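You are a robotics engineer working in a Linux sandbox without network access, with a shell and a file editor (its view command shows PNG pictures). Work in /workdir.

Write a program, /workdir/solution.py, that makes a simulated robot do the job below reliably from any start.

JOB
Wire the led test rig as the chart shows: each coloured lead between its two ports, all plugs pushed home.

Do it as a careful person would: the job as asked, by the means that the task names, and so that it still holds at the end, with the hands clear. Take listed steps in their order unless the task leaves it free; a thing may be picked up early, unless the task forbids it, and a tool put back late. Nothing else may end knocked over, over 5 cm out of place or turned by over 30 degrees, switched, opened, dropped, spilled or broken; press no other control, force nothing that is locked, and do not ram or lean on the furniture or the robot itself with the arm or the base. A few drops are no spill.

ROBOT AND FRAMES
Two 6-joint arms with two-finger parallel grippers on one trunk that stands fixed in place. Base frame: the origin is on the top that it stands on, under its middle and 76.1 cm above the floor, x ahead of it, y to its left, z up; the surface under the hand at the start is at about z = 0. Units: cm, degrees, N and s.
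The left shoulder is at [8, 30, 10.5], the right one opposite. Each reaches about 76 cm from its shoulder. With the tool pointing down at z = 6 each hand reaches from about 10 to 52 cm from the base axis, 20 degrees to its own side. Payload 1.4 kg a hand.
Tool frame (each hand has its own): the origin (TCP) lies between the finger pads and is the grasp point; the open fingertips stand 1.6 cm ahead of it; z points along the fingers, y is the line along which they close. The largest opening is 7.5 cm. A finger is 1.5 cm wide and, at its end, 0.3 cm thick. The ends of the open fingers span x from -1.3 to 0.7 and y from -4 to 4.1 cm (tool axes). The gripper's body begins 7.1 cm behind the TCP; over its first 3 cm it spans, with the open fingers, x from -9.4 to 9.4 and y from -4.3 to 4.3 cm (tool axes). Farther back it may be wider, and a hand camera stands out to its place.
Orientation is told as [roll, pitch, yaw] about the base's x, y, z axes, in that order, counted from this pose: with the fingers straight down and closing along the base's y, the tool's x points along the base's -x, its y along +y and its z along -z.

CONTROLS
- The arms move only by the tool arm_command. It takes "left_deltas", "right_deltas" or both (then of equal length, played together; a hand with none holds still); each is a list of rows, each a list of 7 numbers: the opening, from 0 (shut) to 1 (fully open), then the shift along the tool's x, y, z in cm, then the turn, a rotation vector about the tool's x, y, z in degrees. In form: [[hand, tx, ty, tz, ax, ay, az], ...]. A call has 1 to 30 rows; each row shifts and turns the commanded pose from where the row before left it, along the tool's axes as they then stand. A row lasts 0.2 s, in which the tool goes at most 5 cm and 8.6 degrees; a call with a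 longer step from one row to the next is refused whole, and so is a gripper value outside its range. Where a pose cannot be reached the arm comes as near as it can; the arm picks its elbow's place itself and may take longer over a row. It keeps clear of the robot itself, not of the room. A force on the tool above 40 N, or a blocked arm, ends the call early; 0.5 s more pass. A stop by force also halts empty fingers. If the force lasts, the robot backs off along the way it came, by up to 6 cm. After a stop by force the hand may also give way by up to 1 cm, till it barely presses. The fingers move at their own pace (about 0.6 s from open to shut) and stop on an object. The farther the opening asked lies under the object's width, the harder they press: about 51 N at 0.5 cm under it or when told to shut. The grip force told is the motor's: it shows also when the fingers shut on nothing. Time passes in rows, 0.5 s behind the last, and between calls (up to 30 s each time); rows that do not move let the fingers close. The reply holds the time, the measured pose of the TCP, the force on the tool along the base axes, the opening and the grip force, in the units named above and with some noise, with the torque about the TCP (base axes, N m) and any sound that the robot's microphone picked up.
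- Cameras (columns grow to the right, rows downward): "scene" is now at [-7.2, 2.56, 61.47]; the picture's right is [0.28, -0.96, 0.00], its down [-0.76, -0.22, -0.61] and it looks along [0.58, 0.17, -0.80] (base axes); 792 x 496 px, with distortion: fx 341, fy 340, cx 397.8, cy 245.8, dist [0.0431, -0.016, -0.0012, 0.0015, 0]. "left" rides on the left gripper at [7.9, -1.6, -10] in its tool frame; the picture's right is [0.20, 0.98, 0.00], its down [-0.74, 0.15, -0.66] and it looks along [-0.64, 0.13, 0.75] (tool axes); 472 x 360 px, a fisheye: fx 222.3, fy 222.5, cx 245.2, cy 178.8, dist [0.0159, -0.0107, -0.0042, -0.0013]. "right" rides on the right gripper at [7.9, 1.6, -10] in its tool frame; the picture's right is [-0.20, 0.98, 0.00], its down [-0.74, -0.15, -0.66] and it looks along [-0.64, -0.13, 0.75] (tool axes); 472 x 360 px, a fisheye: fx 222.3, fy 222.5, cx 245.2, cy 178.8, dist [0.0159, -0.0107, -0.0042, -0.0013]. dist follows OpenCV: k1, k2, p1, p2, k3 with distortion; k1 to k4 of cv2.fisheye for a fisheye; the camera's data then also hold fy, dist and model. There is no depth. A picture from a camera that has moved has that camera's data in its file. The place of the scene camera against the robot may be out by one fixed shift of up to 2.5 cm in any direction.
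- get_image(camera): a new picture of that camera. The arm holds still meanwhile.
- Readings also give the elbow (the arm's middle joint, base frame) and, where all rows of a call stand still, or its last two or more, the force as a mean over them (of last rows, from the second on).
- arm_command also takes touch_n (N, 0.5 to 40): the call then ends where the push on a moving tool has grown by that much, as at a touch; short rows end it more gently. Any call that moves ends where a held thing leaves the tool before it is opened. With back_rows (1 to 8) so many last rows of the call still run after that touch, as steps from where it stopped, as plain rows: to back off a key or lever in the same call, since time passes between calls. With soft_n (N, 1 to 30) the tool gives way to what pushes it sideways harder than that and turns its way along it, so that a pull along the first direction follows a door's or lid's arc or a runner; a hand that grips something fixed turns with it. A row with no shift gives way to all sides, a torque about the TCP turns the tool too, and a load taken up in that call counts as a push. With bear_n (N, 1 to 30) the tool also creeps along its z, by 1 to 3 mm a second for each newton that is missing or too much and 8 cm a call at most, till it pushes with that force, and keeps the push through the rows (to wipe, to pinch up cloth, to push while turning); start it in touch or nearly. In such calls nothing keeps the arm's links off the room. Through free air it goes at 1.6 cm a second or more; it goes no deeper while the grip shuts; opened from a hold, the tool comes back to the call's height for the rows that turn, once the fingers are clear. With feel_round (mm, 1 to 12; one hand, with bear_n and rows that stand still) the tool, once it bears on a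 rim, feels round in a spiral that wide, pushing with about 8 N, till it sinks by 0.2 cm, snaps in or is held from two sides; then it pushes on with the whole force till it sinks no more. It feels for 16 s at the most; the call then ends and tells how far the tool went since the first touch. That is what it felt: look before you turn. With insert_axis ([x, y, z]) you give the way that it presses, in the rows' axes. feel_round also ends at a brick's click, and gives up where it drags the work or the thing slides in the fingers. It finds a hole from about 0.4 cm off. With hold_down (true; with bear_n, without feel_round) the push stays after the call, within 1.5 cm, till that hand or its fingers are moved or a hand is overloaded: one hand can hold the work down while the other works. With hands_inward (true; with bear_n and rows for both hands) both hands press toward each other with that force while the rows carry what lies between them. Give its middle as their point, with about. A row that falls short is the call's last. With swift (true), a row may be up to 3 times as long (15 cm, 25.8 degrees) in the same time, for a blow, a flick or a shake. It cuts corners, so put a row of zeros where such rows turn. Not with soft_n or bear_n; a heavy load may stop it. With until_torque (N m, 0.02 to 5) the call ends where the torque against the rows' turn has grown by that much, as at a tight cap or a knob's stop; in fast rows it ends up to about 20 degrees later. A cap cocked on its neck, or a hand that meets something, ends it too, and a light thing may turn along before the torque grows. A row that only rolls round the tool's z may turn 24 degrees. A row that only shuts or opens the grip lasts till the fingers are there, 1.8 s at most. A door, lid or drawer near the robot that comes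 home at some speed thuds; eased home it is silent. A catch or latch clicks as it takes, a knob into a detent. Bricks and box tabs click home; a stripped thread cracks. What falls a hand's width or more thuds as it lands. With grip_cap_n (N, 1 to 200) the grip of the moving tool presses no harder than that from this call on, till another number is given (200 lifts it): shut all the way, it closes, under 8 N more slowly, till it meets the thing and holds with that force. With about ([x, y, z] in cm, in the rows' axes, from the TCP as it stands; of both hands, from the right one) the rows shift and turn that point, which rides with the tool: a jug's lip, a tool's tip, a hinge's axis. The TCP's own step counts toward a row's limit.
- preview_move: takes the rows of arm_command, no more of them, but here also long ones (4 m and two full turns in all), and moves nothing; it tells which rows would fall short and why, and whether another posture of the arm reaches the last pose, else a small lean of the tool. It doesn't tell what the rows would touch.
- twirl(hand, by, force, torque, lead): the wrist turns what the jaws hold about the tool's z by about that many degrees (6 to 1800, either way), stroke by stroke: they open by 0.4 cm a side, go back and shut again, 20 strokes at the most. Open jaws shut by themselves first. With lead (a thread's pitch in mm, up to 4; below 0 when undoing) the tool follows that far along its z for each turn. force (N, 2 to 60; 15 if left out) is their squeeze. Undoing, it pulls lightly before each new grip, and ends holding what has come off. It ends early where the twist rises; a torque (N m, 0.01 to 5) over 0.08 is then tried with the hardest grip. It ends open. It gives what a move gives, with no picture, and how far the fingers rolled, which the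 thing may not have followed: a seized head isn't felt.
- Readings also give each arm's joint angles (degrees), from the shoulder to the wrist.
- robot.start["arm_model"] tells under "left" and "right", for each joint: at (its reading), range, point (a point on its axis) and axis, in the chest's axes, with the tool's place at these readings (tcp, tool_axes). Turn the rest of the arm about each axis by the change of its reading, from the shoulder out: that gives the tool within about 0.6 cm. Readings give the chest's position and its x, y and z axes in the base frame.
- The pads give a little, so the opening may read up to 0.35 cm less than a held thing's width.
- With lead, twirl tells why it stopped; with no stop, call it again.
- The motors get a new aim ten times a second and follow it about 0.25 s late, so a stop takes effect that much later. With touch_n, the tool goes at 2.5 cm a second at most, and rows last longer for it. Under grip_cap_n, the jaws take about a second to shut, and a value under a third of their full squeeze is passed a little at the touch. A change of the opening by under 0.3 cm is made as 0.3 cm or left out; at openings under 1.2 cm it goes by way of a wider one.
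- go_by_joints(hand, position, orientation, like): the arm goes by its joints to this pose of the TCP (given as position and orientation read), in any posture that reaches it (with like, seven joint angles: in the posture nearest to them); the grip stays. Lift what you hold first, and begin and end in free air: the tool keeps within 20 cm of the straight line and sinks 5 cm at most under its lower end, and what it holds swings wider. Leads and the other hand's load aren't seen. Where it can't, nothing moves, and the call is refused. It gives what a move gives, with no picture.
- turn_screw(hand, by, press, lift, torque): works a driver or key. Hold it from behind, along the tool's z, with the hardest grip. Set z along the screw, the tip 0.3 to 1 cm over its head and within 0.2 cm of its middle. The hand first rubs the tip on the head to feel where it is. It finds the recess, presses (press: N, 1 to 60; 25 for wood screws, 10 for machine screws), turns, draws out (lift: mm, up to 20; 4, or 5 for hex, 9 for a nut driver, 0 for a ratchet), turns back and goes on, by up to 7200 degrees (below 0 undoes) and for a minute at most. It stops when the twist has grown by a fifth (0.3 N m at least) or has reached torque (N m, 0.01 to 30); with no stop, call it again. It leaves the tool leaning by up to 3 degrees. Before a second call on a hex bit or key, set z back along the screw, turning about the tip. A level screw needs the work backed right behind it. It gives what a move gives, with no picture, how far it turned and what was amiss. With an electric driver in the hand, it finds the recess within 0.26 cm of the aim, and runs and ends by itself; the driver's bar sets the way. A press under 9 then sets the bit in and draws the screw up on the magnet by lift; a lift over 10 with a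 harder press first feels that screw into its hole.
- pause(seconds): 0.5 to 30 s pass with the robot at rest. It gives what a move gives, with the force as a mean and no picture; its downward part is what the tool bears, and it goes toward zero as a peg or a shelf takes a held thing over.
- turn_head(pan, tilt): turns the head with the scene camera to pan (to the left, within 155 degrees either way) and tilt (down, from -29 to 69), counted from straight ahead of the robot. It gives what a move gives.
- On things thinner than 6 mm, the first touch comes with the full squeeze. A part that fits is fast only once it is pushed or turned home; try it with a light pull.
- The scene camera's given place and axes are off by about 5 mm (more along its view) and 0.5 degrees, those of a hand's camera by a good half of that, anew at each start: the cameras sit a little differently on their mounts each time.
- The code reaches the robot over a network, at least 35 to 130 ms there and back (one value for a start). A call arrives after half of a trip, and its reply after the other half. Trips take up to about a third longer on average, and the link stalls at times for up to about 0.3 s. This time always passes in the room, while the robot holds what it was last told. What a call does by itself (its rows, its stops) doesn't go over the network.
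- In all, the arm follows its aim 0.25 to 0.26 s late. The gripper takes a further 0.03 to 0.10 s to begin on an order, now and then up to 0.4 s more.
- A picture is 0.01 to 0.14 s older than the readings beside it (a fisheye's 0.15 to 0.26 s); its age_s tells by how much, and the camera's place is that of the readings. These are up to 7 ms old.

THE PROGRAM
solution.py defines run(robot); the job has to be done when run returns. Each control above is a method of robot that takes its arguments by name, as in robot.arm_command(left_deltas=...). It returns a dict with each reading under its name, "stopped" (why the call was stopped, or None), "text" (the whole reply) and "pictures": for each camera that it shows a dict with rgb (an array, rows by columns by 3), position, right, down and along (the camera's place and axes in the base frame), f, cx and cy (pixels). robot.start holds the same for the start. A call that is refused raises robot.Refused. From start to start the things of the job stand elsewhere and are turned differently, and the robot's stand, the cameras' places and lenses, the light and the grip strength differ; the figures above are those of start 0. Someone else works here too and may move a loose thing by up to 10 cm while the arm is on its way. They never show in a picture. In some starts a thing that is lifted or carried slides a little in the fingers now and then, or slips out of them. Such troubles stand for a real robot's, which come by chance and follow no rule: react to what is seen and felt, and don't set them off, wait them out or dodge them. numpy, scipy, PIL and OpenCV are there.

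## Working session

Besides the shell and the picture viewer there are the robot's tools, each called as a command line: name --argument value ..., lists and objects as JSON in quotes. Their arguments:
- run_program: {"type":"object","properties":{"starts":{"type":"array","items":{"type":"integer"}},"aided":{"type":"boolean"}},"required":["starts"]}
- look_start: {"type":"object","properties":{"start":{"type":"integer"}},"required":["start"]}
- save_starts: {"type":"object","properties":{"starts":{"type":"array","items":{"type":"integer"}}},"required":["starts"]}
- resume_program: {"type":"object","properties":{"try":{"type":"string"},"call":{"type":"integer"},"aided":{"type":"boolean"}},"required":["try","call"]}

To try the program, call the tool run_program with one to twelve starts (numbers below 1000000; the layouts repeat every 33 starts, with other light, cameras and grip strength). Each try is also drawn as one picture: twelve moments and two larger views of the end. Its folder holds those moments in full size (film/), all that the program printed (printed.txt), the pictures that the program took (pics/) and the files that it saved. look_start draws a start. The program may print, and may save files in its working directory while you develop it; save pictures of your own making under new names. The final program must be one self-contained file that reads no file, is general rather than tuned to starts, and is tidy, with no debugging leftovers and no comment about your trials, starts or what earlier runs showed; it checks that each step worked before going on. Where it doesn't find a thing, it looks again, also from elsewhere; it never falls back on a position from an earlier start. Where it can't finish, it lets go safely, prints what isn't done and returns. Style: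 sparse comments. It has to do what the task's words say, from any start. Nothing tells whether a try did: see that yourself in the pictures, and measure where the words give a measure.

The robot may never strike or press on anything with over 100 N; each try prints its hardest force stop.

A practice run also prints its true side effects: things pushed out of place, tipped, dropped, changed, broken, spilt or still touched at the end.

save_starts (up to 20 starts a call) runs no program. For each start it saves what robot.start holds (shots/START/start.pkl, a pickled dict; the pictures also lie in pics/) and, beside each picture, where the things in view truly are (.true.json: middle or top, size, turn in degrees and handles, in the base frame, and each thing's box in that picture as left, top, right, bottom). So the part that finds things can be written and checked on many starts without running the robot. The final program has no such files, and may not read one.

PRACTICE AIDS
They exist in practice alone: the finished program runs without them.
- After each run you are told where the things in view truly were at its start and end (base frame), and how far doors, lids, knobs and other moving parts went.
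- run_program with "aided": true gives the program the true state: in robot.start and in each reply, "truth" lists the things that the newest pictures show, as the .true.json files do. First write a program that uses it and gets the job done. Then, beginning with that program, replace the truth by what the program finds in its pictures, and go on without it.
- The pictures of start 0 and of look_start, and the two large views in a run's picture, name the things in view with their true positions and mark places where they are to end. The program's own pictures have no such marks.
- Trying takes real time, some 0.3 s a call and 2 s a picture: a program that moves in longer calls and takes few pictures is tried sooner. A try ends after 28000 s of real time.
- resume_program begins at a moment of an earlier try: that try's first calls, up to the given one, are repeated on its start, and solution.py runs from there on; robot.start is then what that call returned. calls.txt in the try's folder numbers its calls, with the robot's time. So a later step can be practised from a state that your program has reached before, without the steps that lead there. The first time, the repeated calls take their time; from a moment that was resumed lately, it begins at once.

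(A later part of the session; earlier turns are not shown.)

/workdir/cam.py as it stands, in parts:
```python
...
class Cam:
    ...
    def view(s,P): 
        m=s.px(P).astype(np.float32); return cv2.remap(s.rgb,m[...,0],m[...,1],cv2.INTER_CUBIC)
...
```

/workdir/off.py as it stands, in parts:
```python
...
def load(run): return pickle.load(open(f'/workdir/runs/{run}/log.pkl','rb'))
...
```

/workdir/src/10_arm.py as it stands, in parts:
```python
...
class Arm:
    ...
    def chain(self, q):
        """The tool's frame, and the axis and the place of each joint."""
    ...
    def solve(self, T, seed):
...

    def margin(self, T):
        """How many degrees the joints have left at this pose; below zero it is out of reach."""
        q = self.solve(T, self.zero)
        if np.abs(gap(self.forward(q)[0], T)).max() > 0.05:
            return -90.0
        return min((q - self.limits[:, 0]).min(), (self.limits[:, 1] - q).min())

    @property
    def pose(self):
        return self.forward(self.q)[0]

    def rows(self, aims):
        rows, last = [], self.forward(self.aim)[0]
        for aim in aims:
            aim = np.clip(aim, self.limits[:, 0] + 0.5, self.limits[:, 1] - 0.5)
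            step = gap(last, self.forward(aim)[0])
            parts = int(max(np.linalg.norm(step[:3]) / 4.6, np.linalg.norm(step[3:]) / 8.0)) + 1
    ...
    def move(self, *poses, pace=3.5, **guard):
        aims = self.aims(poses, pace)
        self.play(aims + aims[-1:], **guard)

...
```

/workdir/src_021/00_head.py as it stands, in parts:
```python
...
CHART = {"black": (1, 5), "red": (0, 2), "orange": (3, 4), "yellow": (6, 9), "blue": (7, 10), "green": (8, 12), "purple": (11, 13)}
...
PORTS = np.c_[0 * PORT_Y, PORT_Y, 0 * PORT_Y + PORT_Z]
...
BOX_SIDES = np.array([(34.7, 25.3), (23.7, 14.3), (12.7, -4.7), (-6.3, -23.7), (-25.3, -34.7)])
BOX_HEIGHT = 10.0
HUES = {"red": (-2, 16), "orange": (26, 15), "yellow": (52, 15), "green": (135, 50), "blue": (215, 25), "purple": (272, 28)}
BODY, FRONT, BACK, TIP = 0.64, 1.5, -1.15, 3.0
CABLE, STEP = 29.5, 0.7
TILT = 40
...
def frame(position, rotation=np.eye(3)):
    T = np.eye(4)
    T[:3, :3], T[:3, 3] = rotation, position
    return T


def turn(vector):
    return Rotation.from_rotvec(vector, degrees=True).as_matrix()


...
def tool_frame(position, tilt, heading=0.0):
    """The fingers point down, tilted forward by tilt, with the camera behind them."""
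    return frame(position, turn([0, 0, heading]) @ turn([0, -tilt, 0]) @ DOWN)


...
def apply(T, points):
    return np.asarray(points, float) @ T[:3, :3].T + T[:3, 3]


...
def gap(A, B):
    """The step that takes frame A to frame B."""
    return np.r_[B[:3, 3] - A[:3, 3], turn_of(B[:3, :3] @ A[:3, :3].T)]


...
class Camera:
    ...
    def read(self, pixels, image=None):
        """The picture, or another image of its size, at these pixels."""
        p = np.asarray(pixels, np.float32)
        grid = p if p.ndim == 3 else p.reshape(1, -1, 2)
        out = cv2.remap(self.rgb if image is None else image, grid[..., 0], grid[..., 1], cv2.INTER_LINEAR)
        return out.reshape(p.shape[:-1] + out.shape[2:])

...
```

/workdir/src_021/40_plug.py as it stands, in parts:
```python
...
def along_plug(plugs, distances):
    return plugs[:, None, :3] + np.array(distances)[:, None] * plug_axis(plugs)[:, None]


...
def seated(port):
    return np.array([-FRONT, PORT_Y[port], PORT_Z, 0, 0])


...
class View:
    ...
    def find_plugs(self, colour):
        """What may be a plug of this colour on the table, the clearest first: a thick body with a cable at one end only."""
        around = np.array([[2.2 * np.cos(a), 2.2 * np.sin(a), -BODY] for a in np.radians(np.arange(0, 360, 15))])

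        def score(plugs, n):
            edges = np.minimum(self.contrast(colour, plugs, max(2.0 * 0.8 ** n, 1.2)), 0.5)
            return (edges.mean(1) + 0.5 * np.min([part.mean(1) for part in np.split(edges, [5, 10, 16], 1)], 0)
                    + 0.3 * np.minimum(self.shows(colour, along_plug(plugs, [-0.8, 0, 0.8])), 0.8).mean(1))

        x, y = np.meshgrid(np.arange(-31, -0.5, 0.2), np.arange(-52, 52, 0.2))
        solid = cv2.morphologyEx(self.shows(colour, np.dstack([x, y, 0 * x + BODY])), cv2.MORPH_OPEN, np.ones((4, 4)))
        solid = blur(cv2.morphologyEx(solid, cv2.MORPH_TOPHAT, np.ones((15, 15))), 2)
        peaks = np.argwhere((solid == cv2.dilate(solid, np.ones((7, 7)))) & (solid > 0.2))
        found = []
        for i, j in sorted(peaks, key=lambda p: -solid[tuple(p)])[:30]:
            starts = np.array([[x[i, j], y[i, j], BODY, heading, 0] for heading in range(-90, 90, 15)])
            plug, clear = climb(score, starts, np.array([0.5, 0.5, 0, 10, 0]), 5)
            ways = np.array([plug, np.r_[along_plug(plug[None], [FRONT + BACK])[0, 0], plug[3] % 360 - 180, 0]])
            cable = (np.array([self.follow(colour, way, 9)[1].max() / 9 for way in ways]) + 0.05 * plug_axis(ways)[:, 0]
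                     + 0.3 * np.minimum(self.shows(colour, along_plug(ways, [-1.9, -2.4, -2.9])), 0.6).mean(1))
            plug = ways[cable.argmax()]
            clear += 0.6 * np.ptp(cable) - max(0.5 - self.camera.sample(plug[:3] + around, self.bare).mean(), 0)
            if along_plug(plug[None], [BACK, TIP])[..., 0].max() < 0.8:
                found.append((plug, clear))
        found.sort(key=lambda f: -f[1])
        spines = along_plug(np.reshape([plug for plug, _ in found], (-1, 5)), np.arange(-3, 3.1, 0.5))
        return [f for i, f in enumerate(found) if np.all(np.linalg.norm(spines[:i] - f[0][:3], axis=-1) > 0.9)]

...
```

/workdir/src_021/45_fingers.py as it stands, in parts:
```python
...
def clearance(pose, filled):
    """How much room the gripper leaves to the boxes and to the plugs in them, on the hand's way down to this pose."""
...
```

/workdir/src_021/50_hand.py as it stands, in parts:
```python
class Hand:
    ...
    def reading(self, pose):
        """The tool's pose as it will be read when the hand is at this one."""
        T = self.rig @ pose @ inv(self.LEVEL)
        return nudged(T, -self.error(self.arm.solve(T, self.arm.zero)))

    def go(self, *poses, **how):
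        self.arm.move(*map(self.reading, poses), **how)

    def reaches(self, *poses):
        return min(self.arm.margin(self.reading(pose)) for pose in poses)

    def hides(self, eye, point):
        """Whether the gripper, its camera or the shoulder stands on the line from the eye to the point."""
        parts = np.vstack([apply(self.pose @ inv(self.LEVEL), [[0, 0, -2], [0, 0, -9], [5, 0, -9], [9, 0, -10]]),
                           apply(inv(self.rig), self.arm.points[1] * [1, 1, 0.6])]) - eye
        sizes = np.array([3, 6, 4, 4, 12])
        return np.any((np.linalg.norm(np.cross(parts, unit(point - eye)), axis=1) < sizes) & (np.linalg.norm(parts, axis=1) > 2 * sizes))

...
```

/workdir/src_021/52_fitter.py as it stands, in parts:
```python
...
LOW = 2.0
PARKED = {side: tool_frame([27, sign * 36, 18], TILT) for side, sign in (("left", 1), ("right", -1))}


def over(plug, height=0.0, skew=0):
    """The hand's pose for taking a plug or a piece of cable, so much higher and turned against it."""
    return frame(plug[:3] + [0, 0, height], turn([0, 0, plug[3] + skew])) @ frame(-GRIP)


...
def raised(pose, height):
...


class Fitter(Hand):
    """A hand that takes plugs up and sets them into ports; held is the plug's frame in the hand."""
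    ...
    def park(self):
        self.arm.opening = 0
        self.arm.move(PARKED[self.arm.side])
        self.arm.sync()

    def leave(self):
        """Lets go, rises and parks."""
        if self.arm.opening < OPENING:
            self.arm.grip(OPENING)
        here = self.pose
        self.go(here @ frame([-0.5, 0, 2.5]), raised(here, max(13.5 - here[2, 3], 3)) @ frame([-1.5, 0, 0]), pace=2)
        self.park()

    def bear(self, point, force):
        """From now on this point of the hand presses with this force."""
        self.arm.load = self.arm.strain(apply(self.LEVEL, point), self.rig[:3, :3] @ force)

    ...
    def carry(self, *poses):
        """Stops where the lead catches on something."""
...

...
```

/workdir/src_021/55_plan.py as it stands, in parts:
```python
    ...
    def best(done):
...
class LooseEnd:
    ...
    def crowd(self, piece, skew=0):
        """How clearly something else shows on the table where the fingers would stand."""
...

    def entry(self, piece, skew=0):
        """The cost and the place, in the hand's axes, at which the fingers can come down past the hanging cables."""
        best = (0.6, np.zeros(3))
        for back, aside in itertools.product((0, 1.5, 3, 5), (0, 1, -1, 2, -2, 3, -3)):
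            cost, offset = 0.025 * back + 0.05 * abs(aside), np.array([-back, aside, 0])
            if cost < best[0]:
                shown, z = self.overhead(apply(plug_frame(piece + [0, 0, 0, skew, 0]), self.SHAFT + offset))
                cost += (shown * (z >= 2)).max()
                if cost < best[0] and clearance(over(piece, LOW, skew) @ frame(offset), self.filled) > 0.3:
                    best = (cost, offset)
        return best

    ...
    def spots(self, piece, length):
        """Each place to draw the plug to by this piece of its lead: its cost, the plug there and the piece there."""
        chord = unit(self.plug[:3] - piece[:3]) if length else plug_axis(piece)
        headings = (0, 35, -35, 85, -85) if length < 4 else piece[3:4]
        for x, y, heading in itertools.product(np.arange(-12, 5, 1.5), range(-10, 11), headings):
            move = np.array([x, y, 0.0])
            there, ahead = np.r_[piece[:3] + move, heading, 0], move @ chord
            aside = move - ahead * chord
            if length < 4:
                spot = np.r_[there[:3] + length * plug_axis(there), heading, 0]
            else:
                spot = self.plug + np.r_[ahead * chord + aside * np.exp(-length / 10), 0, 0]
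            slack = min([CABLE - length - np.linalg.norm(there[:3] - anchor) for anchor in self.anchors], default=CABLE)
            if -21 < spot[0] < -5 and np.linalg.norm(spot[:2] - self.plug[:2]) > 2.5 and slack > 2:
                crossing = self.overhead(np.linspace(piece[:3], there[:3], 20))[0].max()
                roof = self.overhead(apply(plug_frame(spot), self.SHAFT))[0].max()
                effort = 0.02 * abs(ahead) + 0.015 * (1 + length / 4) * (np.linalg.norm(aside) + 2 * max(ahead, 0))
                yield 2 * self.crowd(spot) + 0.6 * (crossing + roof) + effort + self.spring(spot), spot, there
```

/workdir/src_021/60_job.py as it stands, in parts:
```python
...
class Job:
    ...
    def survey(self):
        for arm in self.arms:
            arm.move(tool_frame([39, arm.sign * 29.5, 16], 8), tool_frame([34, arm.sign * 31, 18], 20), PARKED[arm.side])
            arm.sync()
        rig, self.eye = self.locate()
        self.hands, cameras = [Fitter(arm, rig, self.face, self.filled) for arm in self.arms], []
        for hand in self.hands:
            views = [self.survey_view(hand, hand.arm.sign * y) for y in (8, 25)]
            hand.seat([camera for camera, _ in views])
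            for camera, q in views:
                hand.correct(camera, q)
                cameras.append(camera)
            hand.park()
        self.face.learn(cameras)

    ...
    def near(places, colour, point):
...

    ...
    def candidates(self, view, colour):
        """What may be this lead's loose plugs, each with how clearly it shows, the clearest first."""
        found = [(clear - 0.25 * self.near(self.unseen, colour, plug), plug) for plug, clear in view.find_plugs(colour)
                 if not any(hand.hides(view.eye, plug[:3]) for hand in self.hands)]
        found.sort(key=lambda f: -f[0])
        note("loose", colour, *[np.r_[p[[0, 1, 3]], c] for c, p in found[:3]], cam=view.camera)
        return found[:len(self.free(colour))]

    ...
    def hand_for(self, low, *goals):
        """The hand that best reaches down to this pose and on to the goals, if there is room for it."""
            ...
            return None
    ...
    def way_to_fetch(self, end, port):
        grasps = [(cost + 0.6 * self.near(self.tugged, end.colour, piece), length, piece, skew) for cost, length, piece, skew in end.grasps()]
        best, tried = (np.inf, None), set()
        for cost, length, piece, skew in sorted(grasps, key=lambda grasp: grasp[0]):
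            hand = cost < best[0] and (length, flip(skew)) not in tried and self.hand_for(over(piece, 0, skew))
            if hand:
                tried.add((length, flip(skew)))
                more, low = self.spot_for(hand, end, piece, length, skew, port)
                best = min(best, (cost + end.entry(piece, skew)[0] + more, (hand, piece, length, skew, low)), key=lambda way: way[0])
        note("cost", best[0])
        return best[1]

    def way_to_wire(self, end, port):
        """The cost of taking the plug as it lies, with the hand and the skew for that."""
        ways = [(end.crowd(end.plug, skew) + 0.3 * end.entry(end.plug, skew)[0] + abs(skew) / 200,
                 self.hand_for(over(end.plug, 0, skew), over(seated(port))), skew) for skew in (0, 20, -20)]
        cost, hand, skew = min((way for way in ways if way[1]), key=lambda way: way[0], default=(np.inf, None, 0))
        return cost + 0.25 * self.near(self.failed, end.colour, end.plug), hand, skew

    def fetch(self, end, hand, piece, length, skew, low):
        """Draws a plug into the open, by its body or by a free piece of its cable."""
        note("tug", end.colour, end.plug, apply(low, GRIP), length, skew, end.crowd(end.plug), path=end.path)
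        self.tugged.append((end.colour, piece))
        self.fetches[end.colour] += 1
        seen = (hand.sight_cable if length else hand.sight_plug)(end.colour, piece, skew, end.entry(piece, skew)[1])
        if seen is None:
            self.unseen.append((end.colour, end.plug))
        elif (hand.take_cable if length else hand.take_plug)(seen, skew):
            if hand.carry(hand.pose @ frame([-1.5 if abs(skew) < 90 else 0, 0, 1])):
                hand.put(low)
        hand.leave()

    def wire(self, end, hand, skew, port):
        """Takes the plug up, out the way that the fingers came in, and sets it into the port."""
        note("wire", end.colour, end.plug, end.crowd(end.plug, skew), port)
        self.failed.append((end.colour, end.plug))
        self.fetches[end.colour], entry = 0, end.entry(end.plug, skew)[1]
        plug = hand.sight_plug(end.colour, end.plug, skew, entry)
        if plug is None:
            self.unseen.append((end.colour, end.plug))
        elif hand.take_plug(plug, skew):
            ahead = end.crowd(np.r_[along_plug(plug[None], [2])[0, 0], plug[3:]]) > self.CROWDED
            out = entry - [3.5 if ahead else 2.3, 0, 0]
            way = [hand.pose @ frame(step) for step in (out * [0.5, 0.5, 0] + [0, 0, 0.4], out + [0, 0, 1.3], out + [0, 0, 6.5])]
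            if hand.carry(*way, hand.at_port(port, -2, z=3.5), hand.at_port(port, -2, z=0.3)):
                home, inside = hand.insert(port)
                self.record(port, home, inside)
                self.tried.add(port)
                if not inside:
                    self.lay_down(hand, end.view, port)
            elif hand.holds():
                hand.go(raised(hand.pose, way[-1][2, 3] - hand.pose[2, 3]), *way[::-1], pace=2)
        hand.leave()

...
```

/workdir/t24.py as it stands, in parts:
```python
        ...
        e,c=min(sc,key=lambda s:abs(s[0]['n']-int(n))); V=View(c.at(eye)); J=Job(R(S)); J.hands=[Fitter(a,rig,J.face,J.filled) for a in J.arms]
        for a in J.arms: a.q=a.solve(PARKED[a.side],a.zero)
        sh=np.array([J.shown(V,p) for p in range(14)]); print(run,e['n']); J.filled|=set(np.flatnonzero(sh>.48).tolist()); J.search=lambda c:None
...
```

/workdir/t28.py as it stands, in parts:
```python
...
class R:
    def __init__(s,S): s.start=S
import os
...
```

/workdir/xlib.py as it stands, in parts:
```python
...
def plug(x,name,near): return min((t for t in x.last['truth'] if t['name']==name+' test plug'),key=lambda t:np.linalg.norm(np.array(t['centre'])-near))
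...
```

View /workdir/v/b.png

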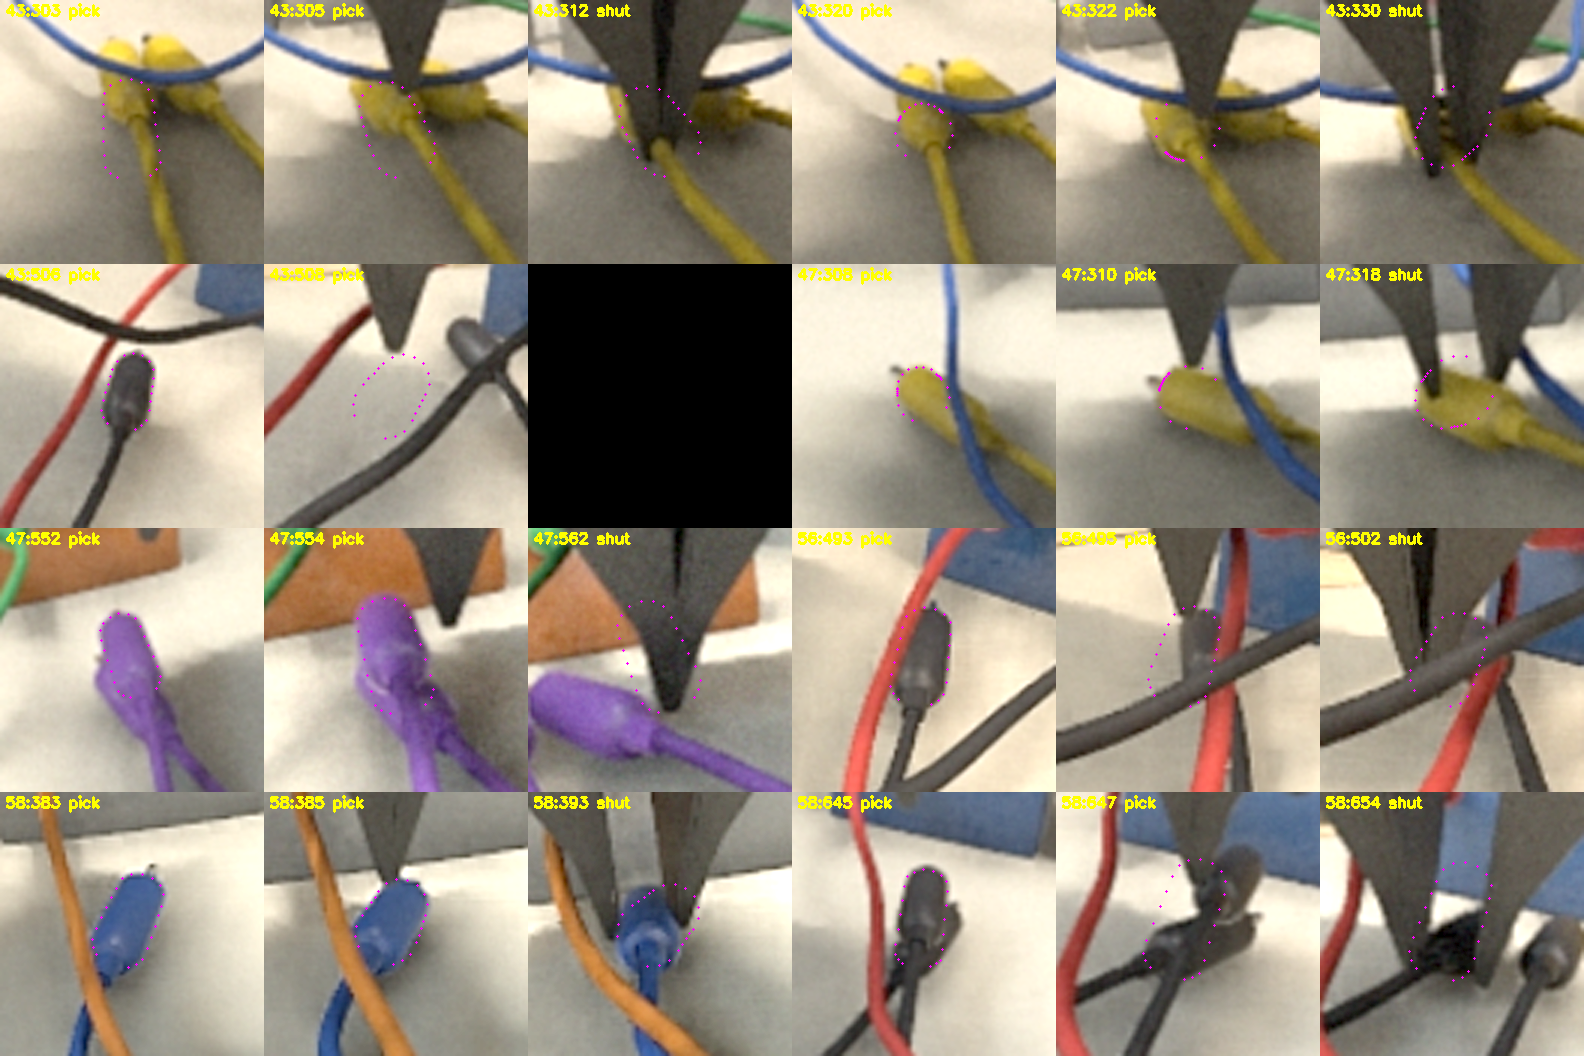

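```bash
cd /workdir && python3 - <<'E'
p='src/00_head.py'; s=open(p).read()
s=s.replace("BOX_HEIGHT = 10.0\n","BOX_HEIGHT = 10.0\nBENCH_SIDE = 52.0\n")
open(p,'w').write(s)

p='src/10_arm.py'; s=open(p).read()
a=s.index('    def margin('); b=s.index('    @property\n    def pose')
s=s[:a]+'''    def margin(self, T, middle):
        """How many degrees the joints have left at this pose; below zero it is out of reach.

        The arm has to stay over the bench, whose middle is at this y and which has a wall on its right,
        and the hand's camera clear of the arm's own foot."""
        q = self.solve(T, self.zero)
        reached, _, (foot, _, elbow, *wrist) = self.chain(q)
        camera = (T @ self.mount)[:3, 3]
        ahead, aside = camera[:2] - foot[:2]
        cramped = np.hypot(ahead, aside) < 6.5 or camera[2] < 14.5 and (np.hypot(ahead, aside) < 9.5 or ahead < 7.7 and abs(aside) < 14.5)
        room = BENCH_SIDE + min(1.2 * elbow[1] - 0.2 * wrist[0][1] - middle - 5.5, -abs(camera[1] - middle) - 4,
                                *(-abs(point[1] - middle) - 6.5 for point in wrist))
        if cramped or room < 0 or np.abs(gap(reached, T)).max() > 0.05:
            return -90.0
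        return min((q - self.limits[:, 0]).min(), (self.limits[:, 1] - q).min())

'''+s[b:]
open(p,'w').write(s)

p='src/50_hand.py'; s=open(p).read()
s=s.replace("self.arm.margin(self.reading(pose))","self.arm.margin(self.reading(pose), self.rig[1, 3])")
open(p,'w').write(s)

p='src/40_plug.py'; s=open(p).read()
s=s.replace("np.arange(-31, -0.5, 0.2), np.arange(-52, 52, 0.2)","np.arange(-31, -0.5, 0.2), np.arange(3 - BENCH_SIDE, BENCH_SIDE - 3, 0.2)")
s=s.replace("if along_plug(plug[None], [BACK, TIP])[..., 0].max() < 0.8:","if along_plug(plug[None], [BACK, TIP])[..., 0].max() < 0.8 and abs(plug[1]) < BENCH_SIDE - 4:")
open(p,'w').write(s)

p='src/52_fitter.py'; s=open(p).read()
s=s.replace('''PARKED = {side: tool_frame([27, sign * 36, 18], TILT) for side, sign in (("left", 1), ("right", -1))}
''','''

def parked(arm, middle):
    """Out of the scene camera's way, yet clear of the wall beside a bench whose middle is at this y."""
    return tool_frame([27, max(arm.sign * 36.5, middle + 11 - BENCH_SIDE), 18], TILT)
''')
s=s.replace("self.arm.move(PARKED[self.arm.side])","self.arm.move(parked(self.arm, self.rig[1, 3]))")
s=s.replace('''        here = self.pose
        self.go(here @ frame([-0.5, 0, 2.5]), raised(here, max(13.5 - here[2, 3], 3)) @ frame([-1.5, 0, 0]), pace=2)
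''','''        here = self.pose
        back = 1.5 * (here[0, 3] > -7)
        self.go(here @ frame([-back / 3, 0, 2.5]), raised(here, max(13.5 - here[2, 3], 3)) @ frame([-back, 0, 0]), pace=2)
''')
s=s.replace('''    def bear(self''','''    def within_reach(self, step):
        """As much of this step from where the hand stands as the arm has room for."""
        step = np.array(step)
        return next((share * step for share in (1, 0.6, 0.3) if self.reaches(self.pose @ frame(share * step)) > 0), 0 * step)

    def bear(self''')
open(p,'w').write(s)

p='src/55_plan.py'; s=open(p).read()
s=s.replace("def entry(self, piece, skew=0):","def entry(self, hand, piece, skew):")
s=s.replace('''                if cost < best[0] and clearance(over(piece, LOW, skew) @ frame(offset), self.filled) > 0.3:
''','''                low = over(piece, LOW, skew) @ frame(offset)
                if cost < best[0] and clearance(low, self.filled) > 0.3 and hand.reaches(low) > 0:
''')
s=s.replace("np.arange(-12, 5, 1.5)","np.arange(-12, 8, 1.5)")
open(p,'w').write(s)

p='src/60_job.py'; s=open(p).read()
s=s.replace("tool_frame([34, arm.sign * 31, 18], 20), PARKED[arm.side])","tool_frame([34, arm.sign * 30, 18], 20), parked(arm, 11))")
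s=s.replace("end.entry(piece, skew)","end.entry(hand, piece, skew)").replace("0, end.entry(end.plug, skew)[1]","0, end.entry(hand, end.plug, skew)[1]")
a=s.index("        ways = [(end.crowd(end.plug, skew)"); b=s.index("        return cost + 0.25 * self.near(self.failed")
s=s[:a]+'''        hands = {skew: self.hand_for(over(end.plug, 0, skew), over(seated(port))) for skew in (0, 20, -20)}
        cost, hand, skew = min(((end.crowd(end.plug, skew) + 0.3 * end.entry(hand, end.plug, skew)[0] + abs(skew) / 200, hand, skew)
                                for skew, hand in hands.items() if hand), key=lambda way: way[0], default=(np.inf, None, 0))
'''+s[b:]
s=s.replace("hand.carry(hand.pose @ frame([-1.5 if abs(skew) < 90 else 0, 0, 1]))","hand.carry(raised(hand.pose, 1) @ frame(hand.within_reach([-1.5 if abs(skew) < 90 else 0, 0, 0])))")
s=s.replace("out = entry - [3.5 if ahead else 2.3, 0, 0]","out = entry + hand.within_reach([entry[0] - (3.5 if ahead else 2.3), 0, 0]) - [entry[0], 0, 0]")
s=s.replace("out = entry + hand.within_reach([entry[0] - (3.5 if ahead else 2.3), 0, 0]) - [entry[0], 0, 0]","out = hand.within_reach(entry - [3.5 if ahead else 2.3, 0, 0])")
s=s.replace('''        found = [(clear - 0.25 * self.near(self.unseen, colour, plug), plug) for plug, clear in view.find_plugs(colour)
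                 if not any(hand.hides(view.eye, plug[:3]) for hand in self.hands)]
''','''        anchors = PORTS[[port for port in CHART[colour] if port in self.filled]]
        found = [(clear - 0.25 * self.near(self.unseen, colour, plug), plug) for plug, clear in view.find_plugs(colour)
                 if not any(hand.hides(view.eye, plug[:3]) for hand in self.hands) and np.all(cdist(anchors, plug[None, :3]) < CABLE + 4)]
''')
open(p,'w').write(s)
E
sed -i 's/PARKED\[a.side\]/parked(a,rig[1,3])/; s/def __init__(s,S): s.start=S/def __init__(s,S): s.start=S; s.Refused=Exception/' t24.py t28.py
cat > t30.py <<'E'
from off import *
import off; off.note=lambda *a,**k: None
class R:
    def __init__(s,S): s.start=S; s.Refused=Exception
cache=pickle.load(open('v/lay.pkl','rb'))
for s in range(33):
    S=pickle.load(open(f'shots/{s}/start.pkl','rb')); J=Job(R(S)); rig,F=cache[s]; J.hands=[Fitter(a,rig,J.face,J.filled) for a in J.arms]; o=''
    for h in J.hands:
        if h.arm.margin(parked(h.arm,rig[1,3]),rig[1,3])<0: o+=' PARK'+h.arm.side
        for y in (8,25):
            if h.reaches(frame([-8,h.arm.sign*y,12.5],turn([0,-20,0])))<0: o+=f' SURVEY{h.arm.sign*y}'
    for p in range(14):
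        if max(h.reaches(over(seated(p)),frame([-5,0,0])@over(seated(p))) for h in J.hands)<3: o+=f' PORT{p}'
    for y in (-36,-24,0,24,36):
        if max(h.reaches(frame([-11,y,13],turn([0,15,0]))) for h in J.hands)<0: o+=f' SEARCH{y}'
    for col in CHART:
        ok=[any(J.hand_for(over(p,0,k),over(seated(q))) for k in (0,20,-20) for q in CHART[col]) for p,c in F[col][:2]]
        if not all(ok): o+=f" {col}{[int(k) for k in ok]}{[apply(rig,p[:3])[:2].round().tolist()+[round(p[3])] for (p,c),k in zip(F[col],ok) if not k]}"
    if o: print(s,'%.0f'%rig[1,3],o)
E
python3 t30.py
```

```text
2 10  SURVEY-25 black[0, 1][[21.0, 36.0, -31]]
6 9  SURVEY-25
22 10  black[1, 0][[15.0, 33.0, 27]]
23 8  SURVEY-25 black[1, 0][[12.0, 40.0, 76]]
29 3  red[0, 1][[26.0, 20.0, -24]]
32 10  SURVEY-25
```

```bash
cd /workdir; ls; wc -l src/*; cat build.sh
```

```text
__pycache__
a10.py
a11.py
a12.py
a13.py
a14.py
a15.py
a16.py
a17.py
a18.py
a19.py
a20.py
a21.py
a22.py
a6.py
a7.py
a8.py
a9.py
build.sh
cam.py
dbg.py
e1.py
e10.py
e11.py
e12.py
e2.py
e3.py
e4.py
e5.py
e6.py
e7.py
e8.py
e9.py
fin.py
hv.py
kin.py
lint.py
mock.py
off.py
pics
pk.py
pv.py
r1.py
runs
s.py
shots
solution.py
src
src_013
src_016
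src_019
src_021
start0
steps.py
sv.py
t1.py
t10.py
t11.py
t12.py
t13.py
t14.py
t15.py
t16.py
t17.py
t18.py
t19.py
t2.py
t20.py
t21.py
t22.py
t23.py
t24.py
t25.py
t26.py
t27.py
t28.py
t29.py
t3.py
t30.py
t4.py
t5.py
t6.py
t7.py
t8.py
t9.py
v
xlib.py
  124 src/00_head.py
  198 src/10_arm.py
   26 src/20_rig.py
  100 src/30_face.py
  164 src/40_plug.py
   37 src/45_fingers.py
   83 src/50_hand.py
  228 src/52_fitter.py
  127 src/55_plan.py
  277 src/60_job.py
 1364 total
#!/bin/sh
cd /workdir; if [ -n "$1" ]; then cat src/*.py dbg.py "$@" > solution.py; else cat src/*.py > solution.py; fi; python3 -m py_compile solution.py
python3 lint.py
```

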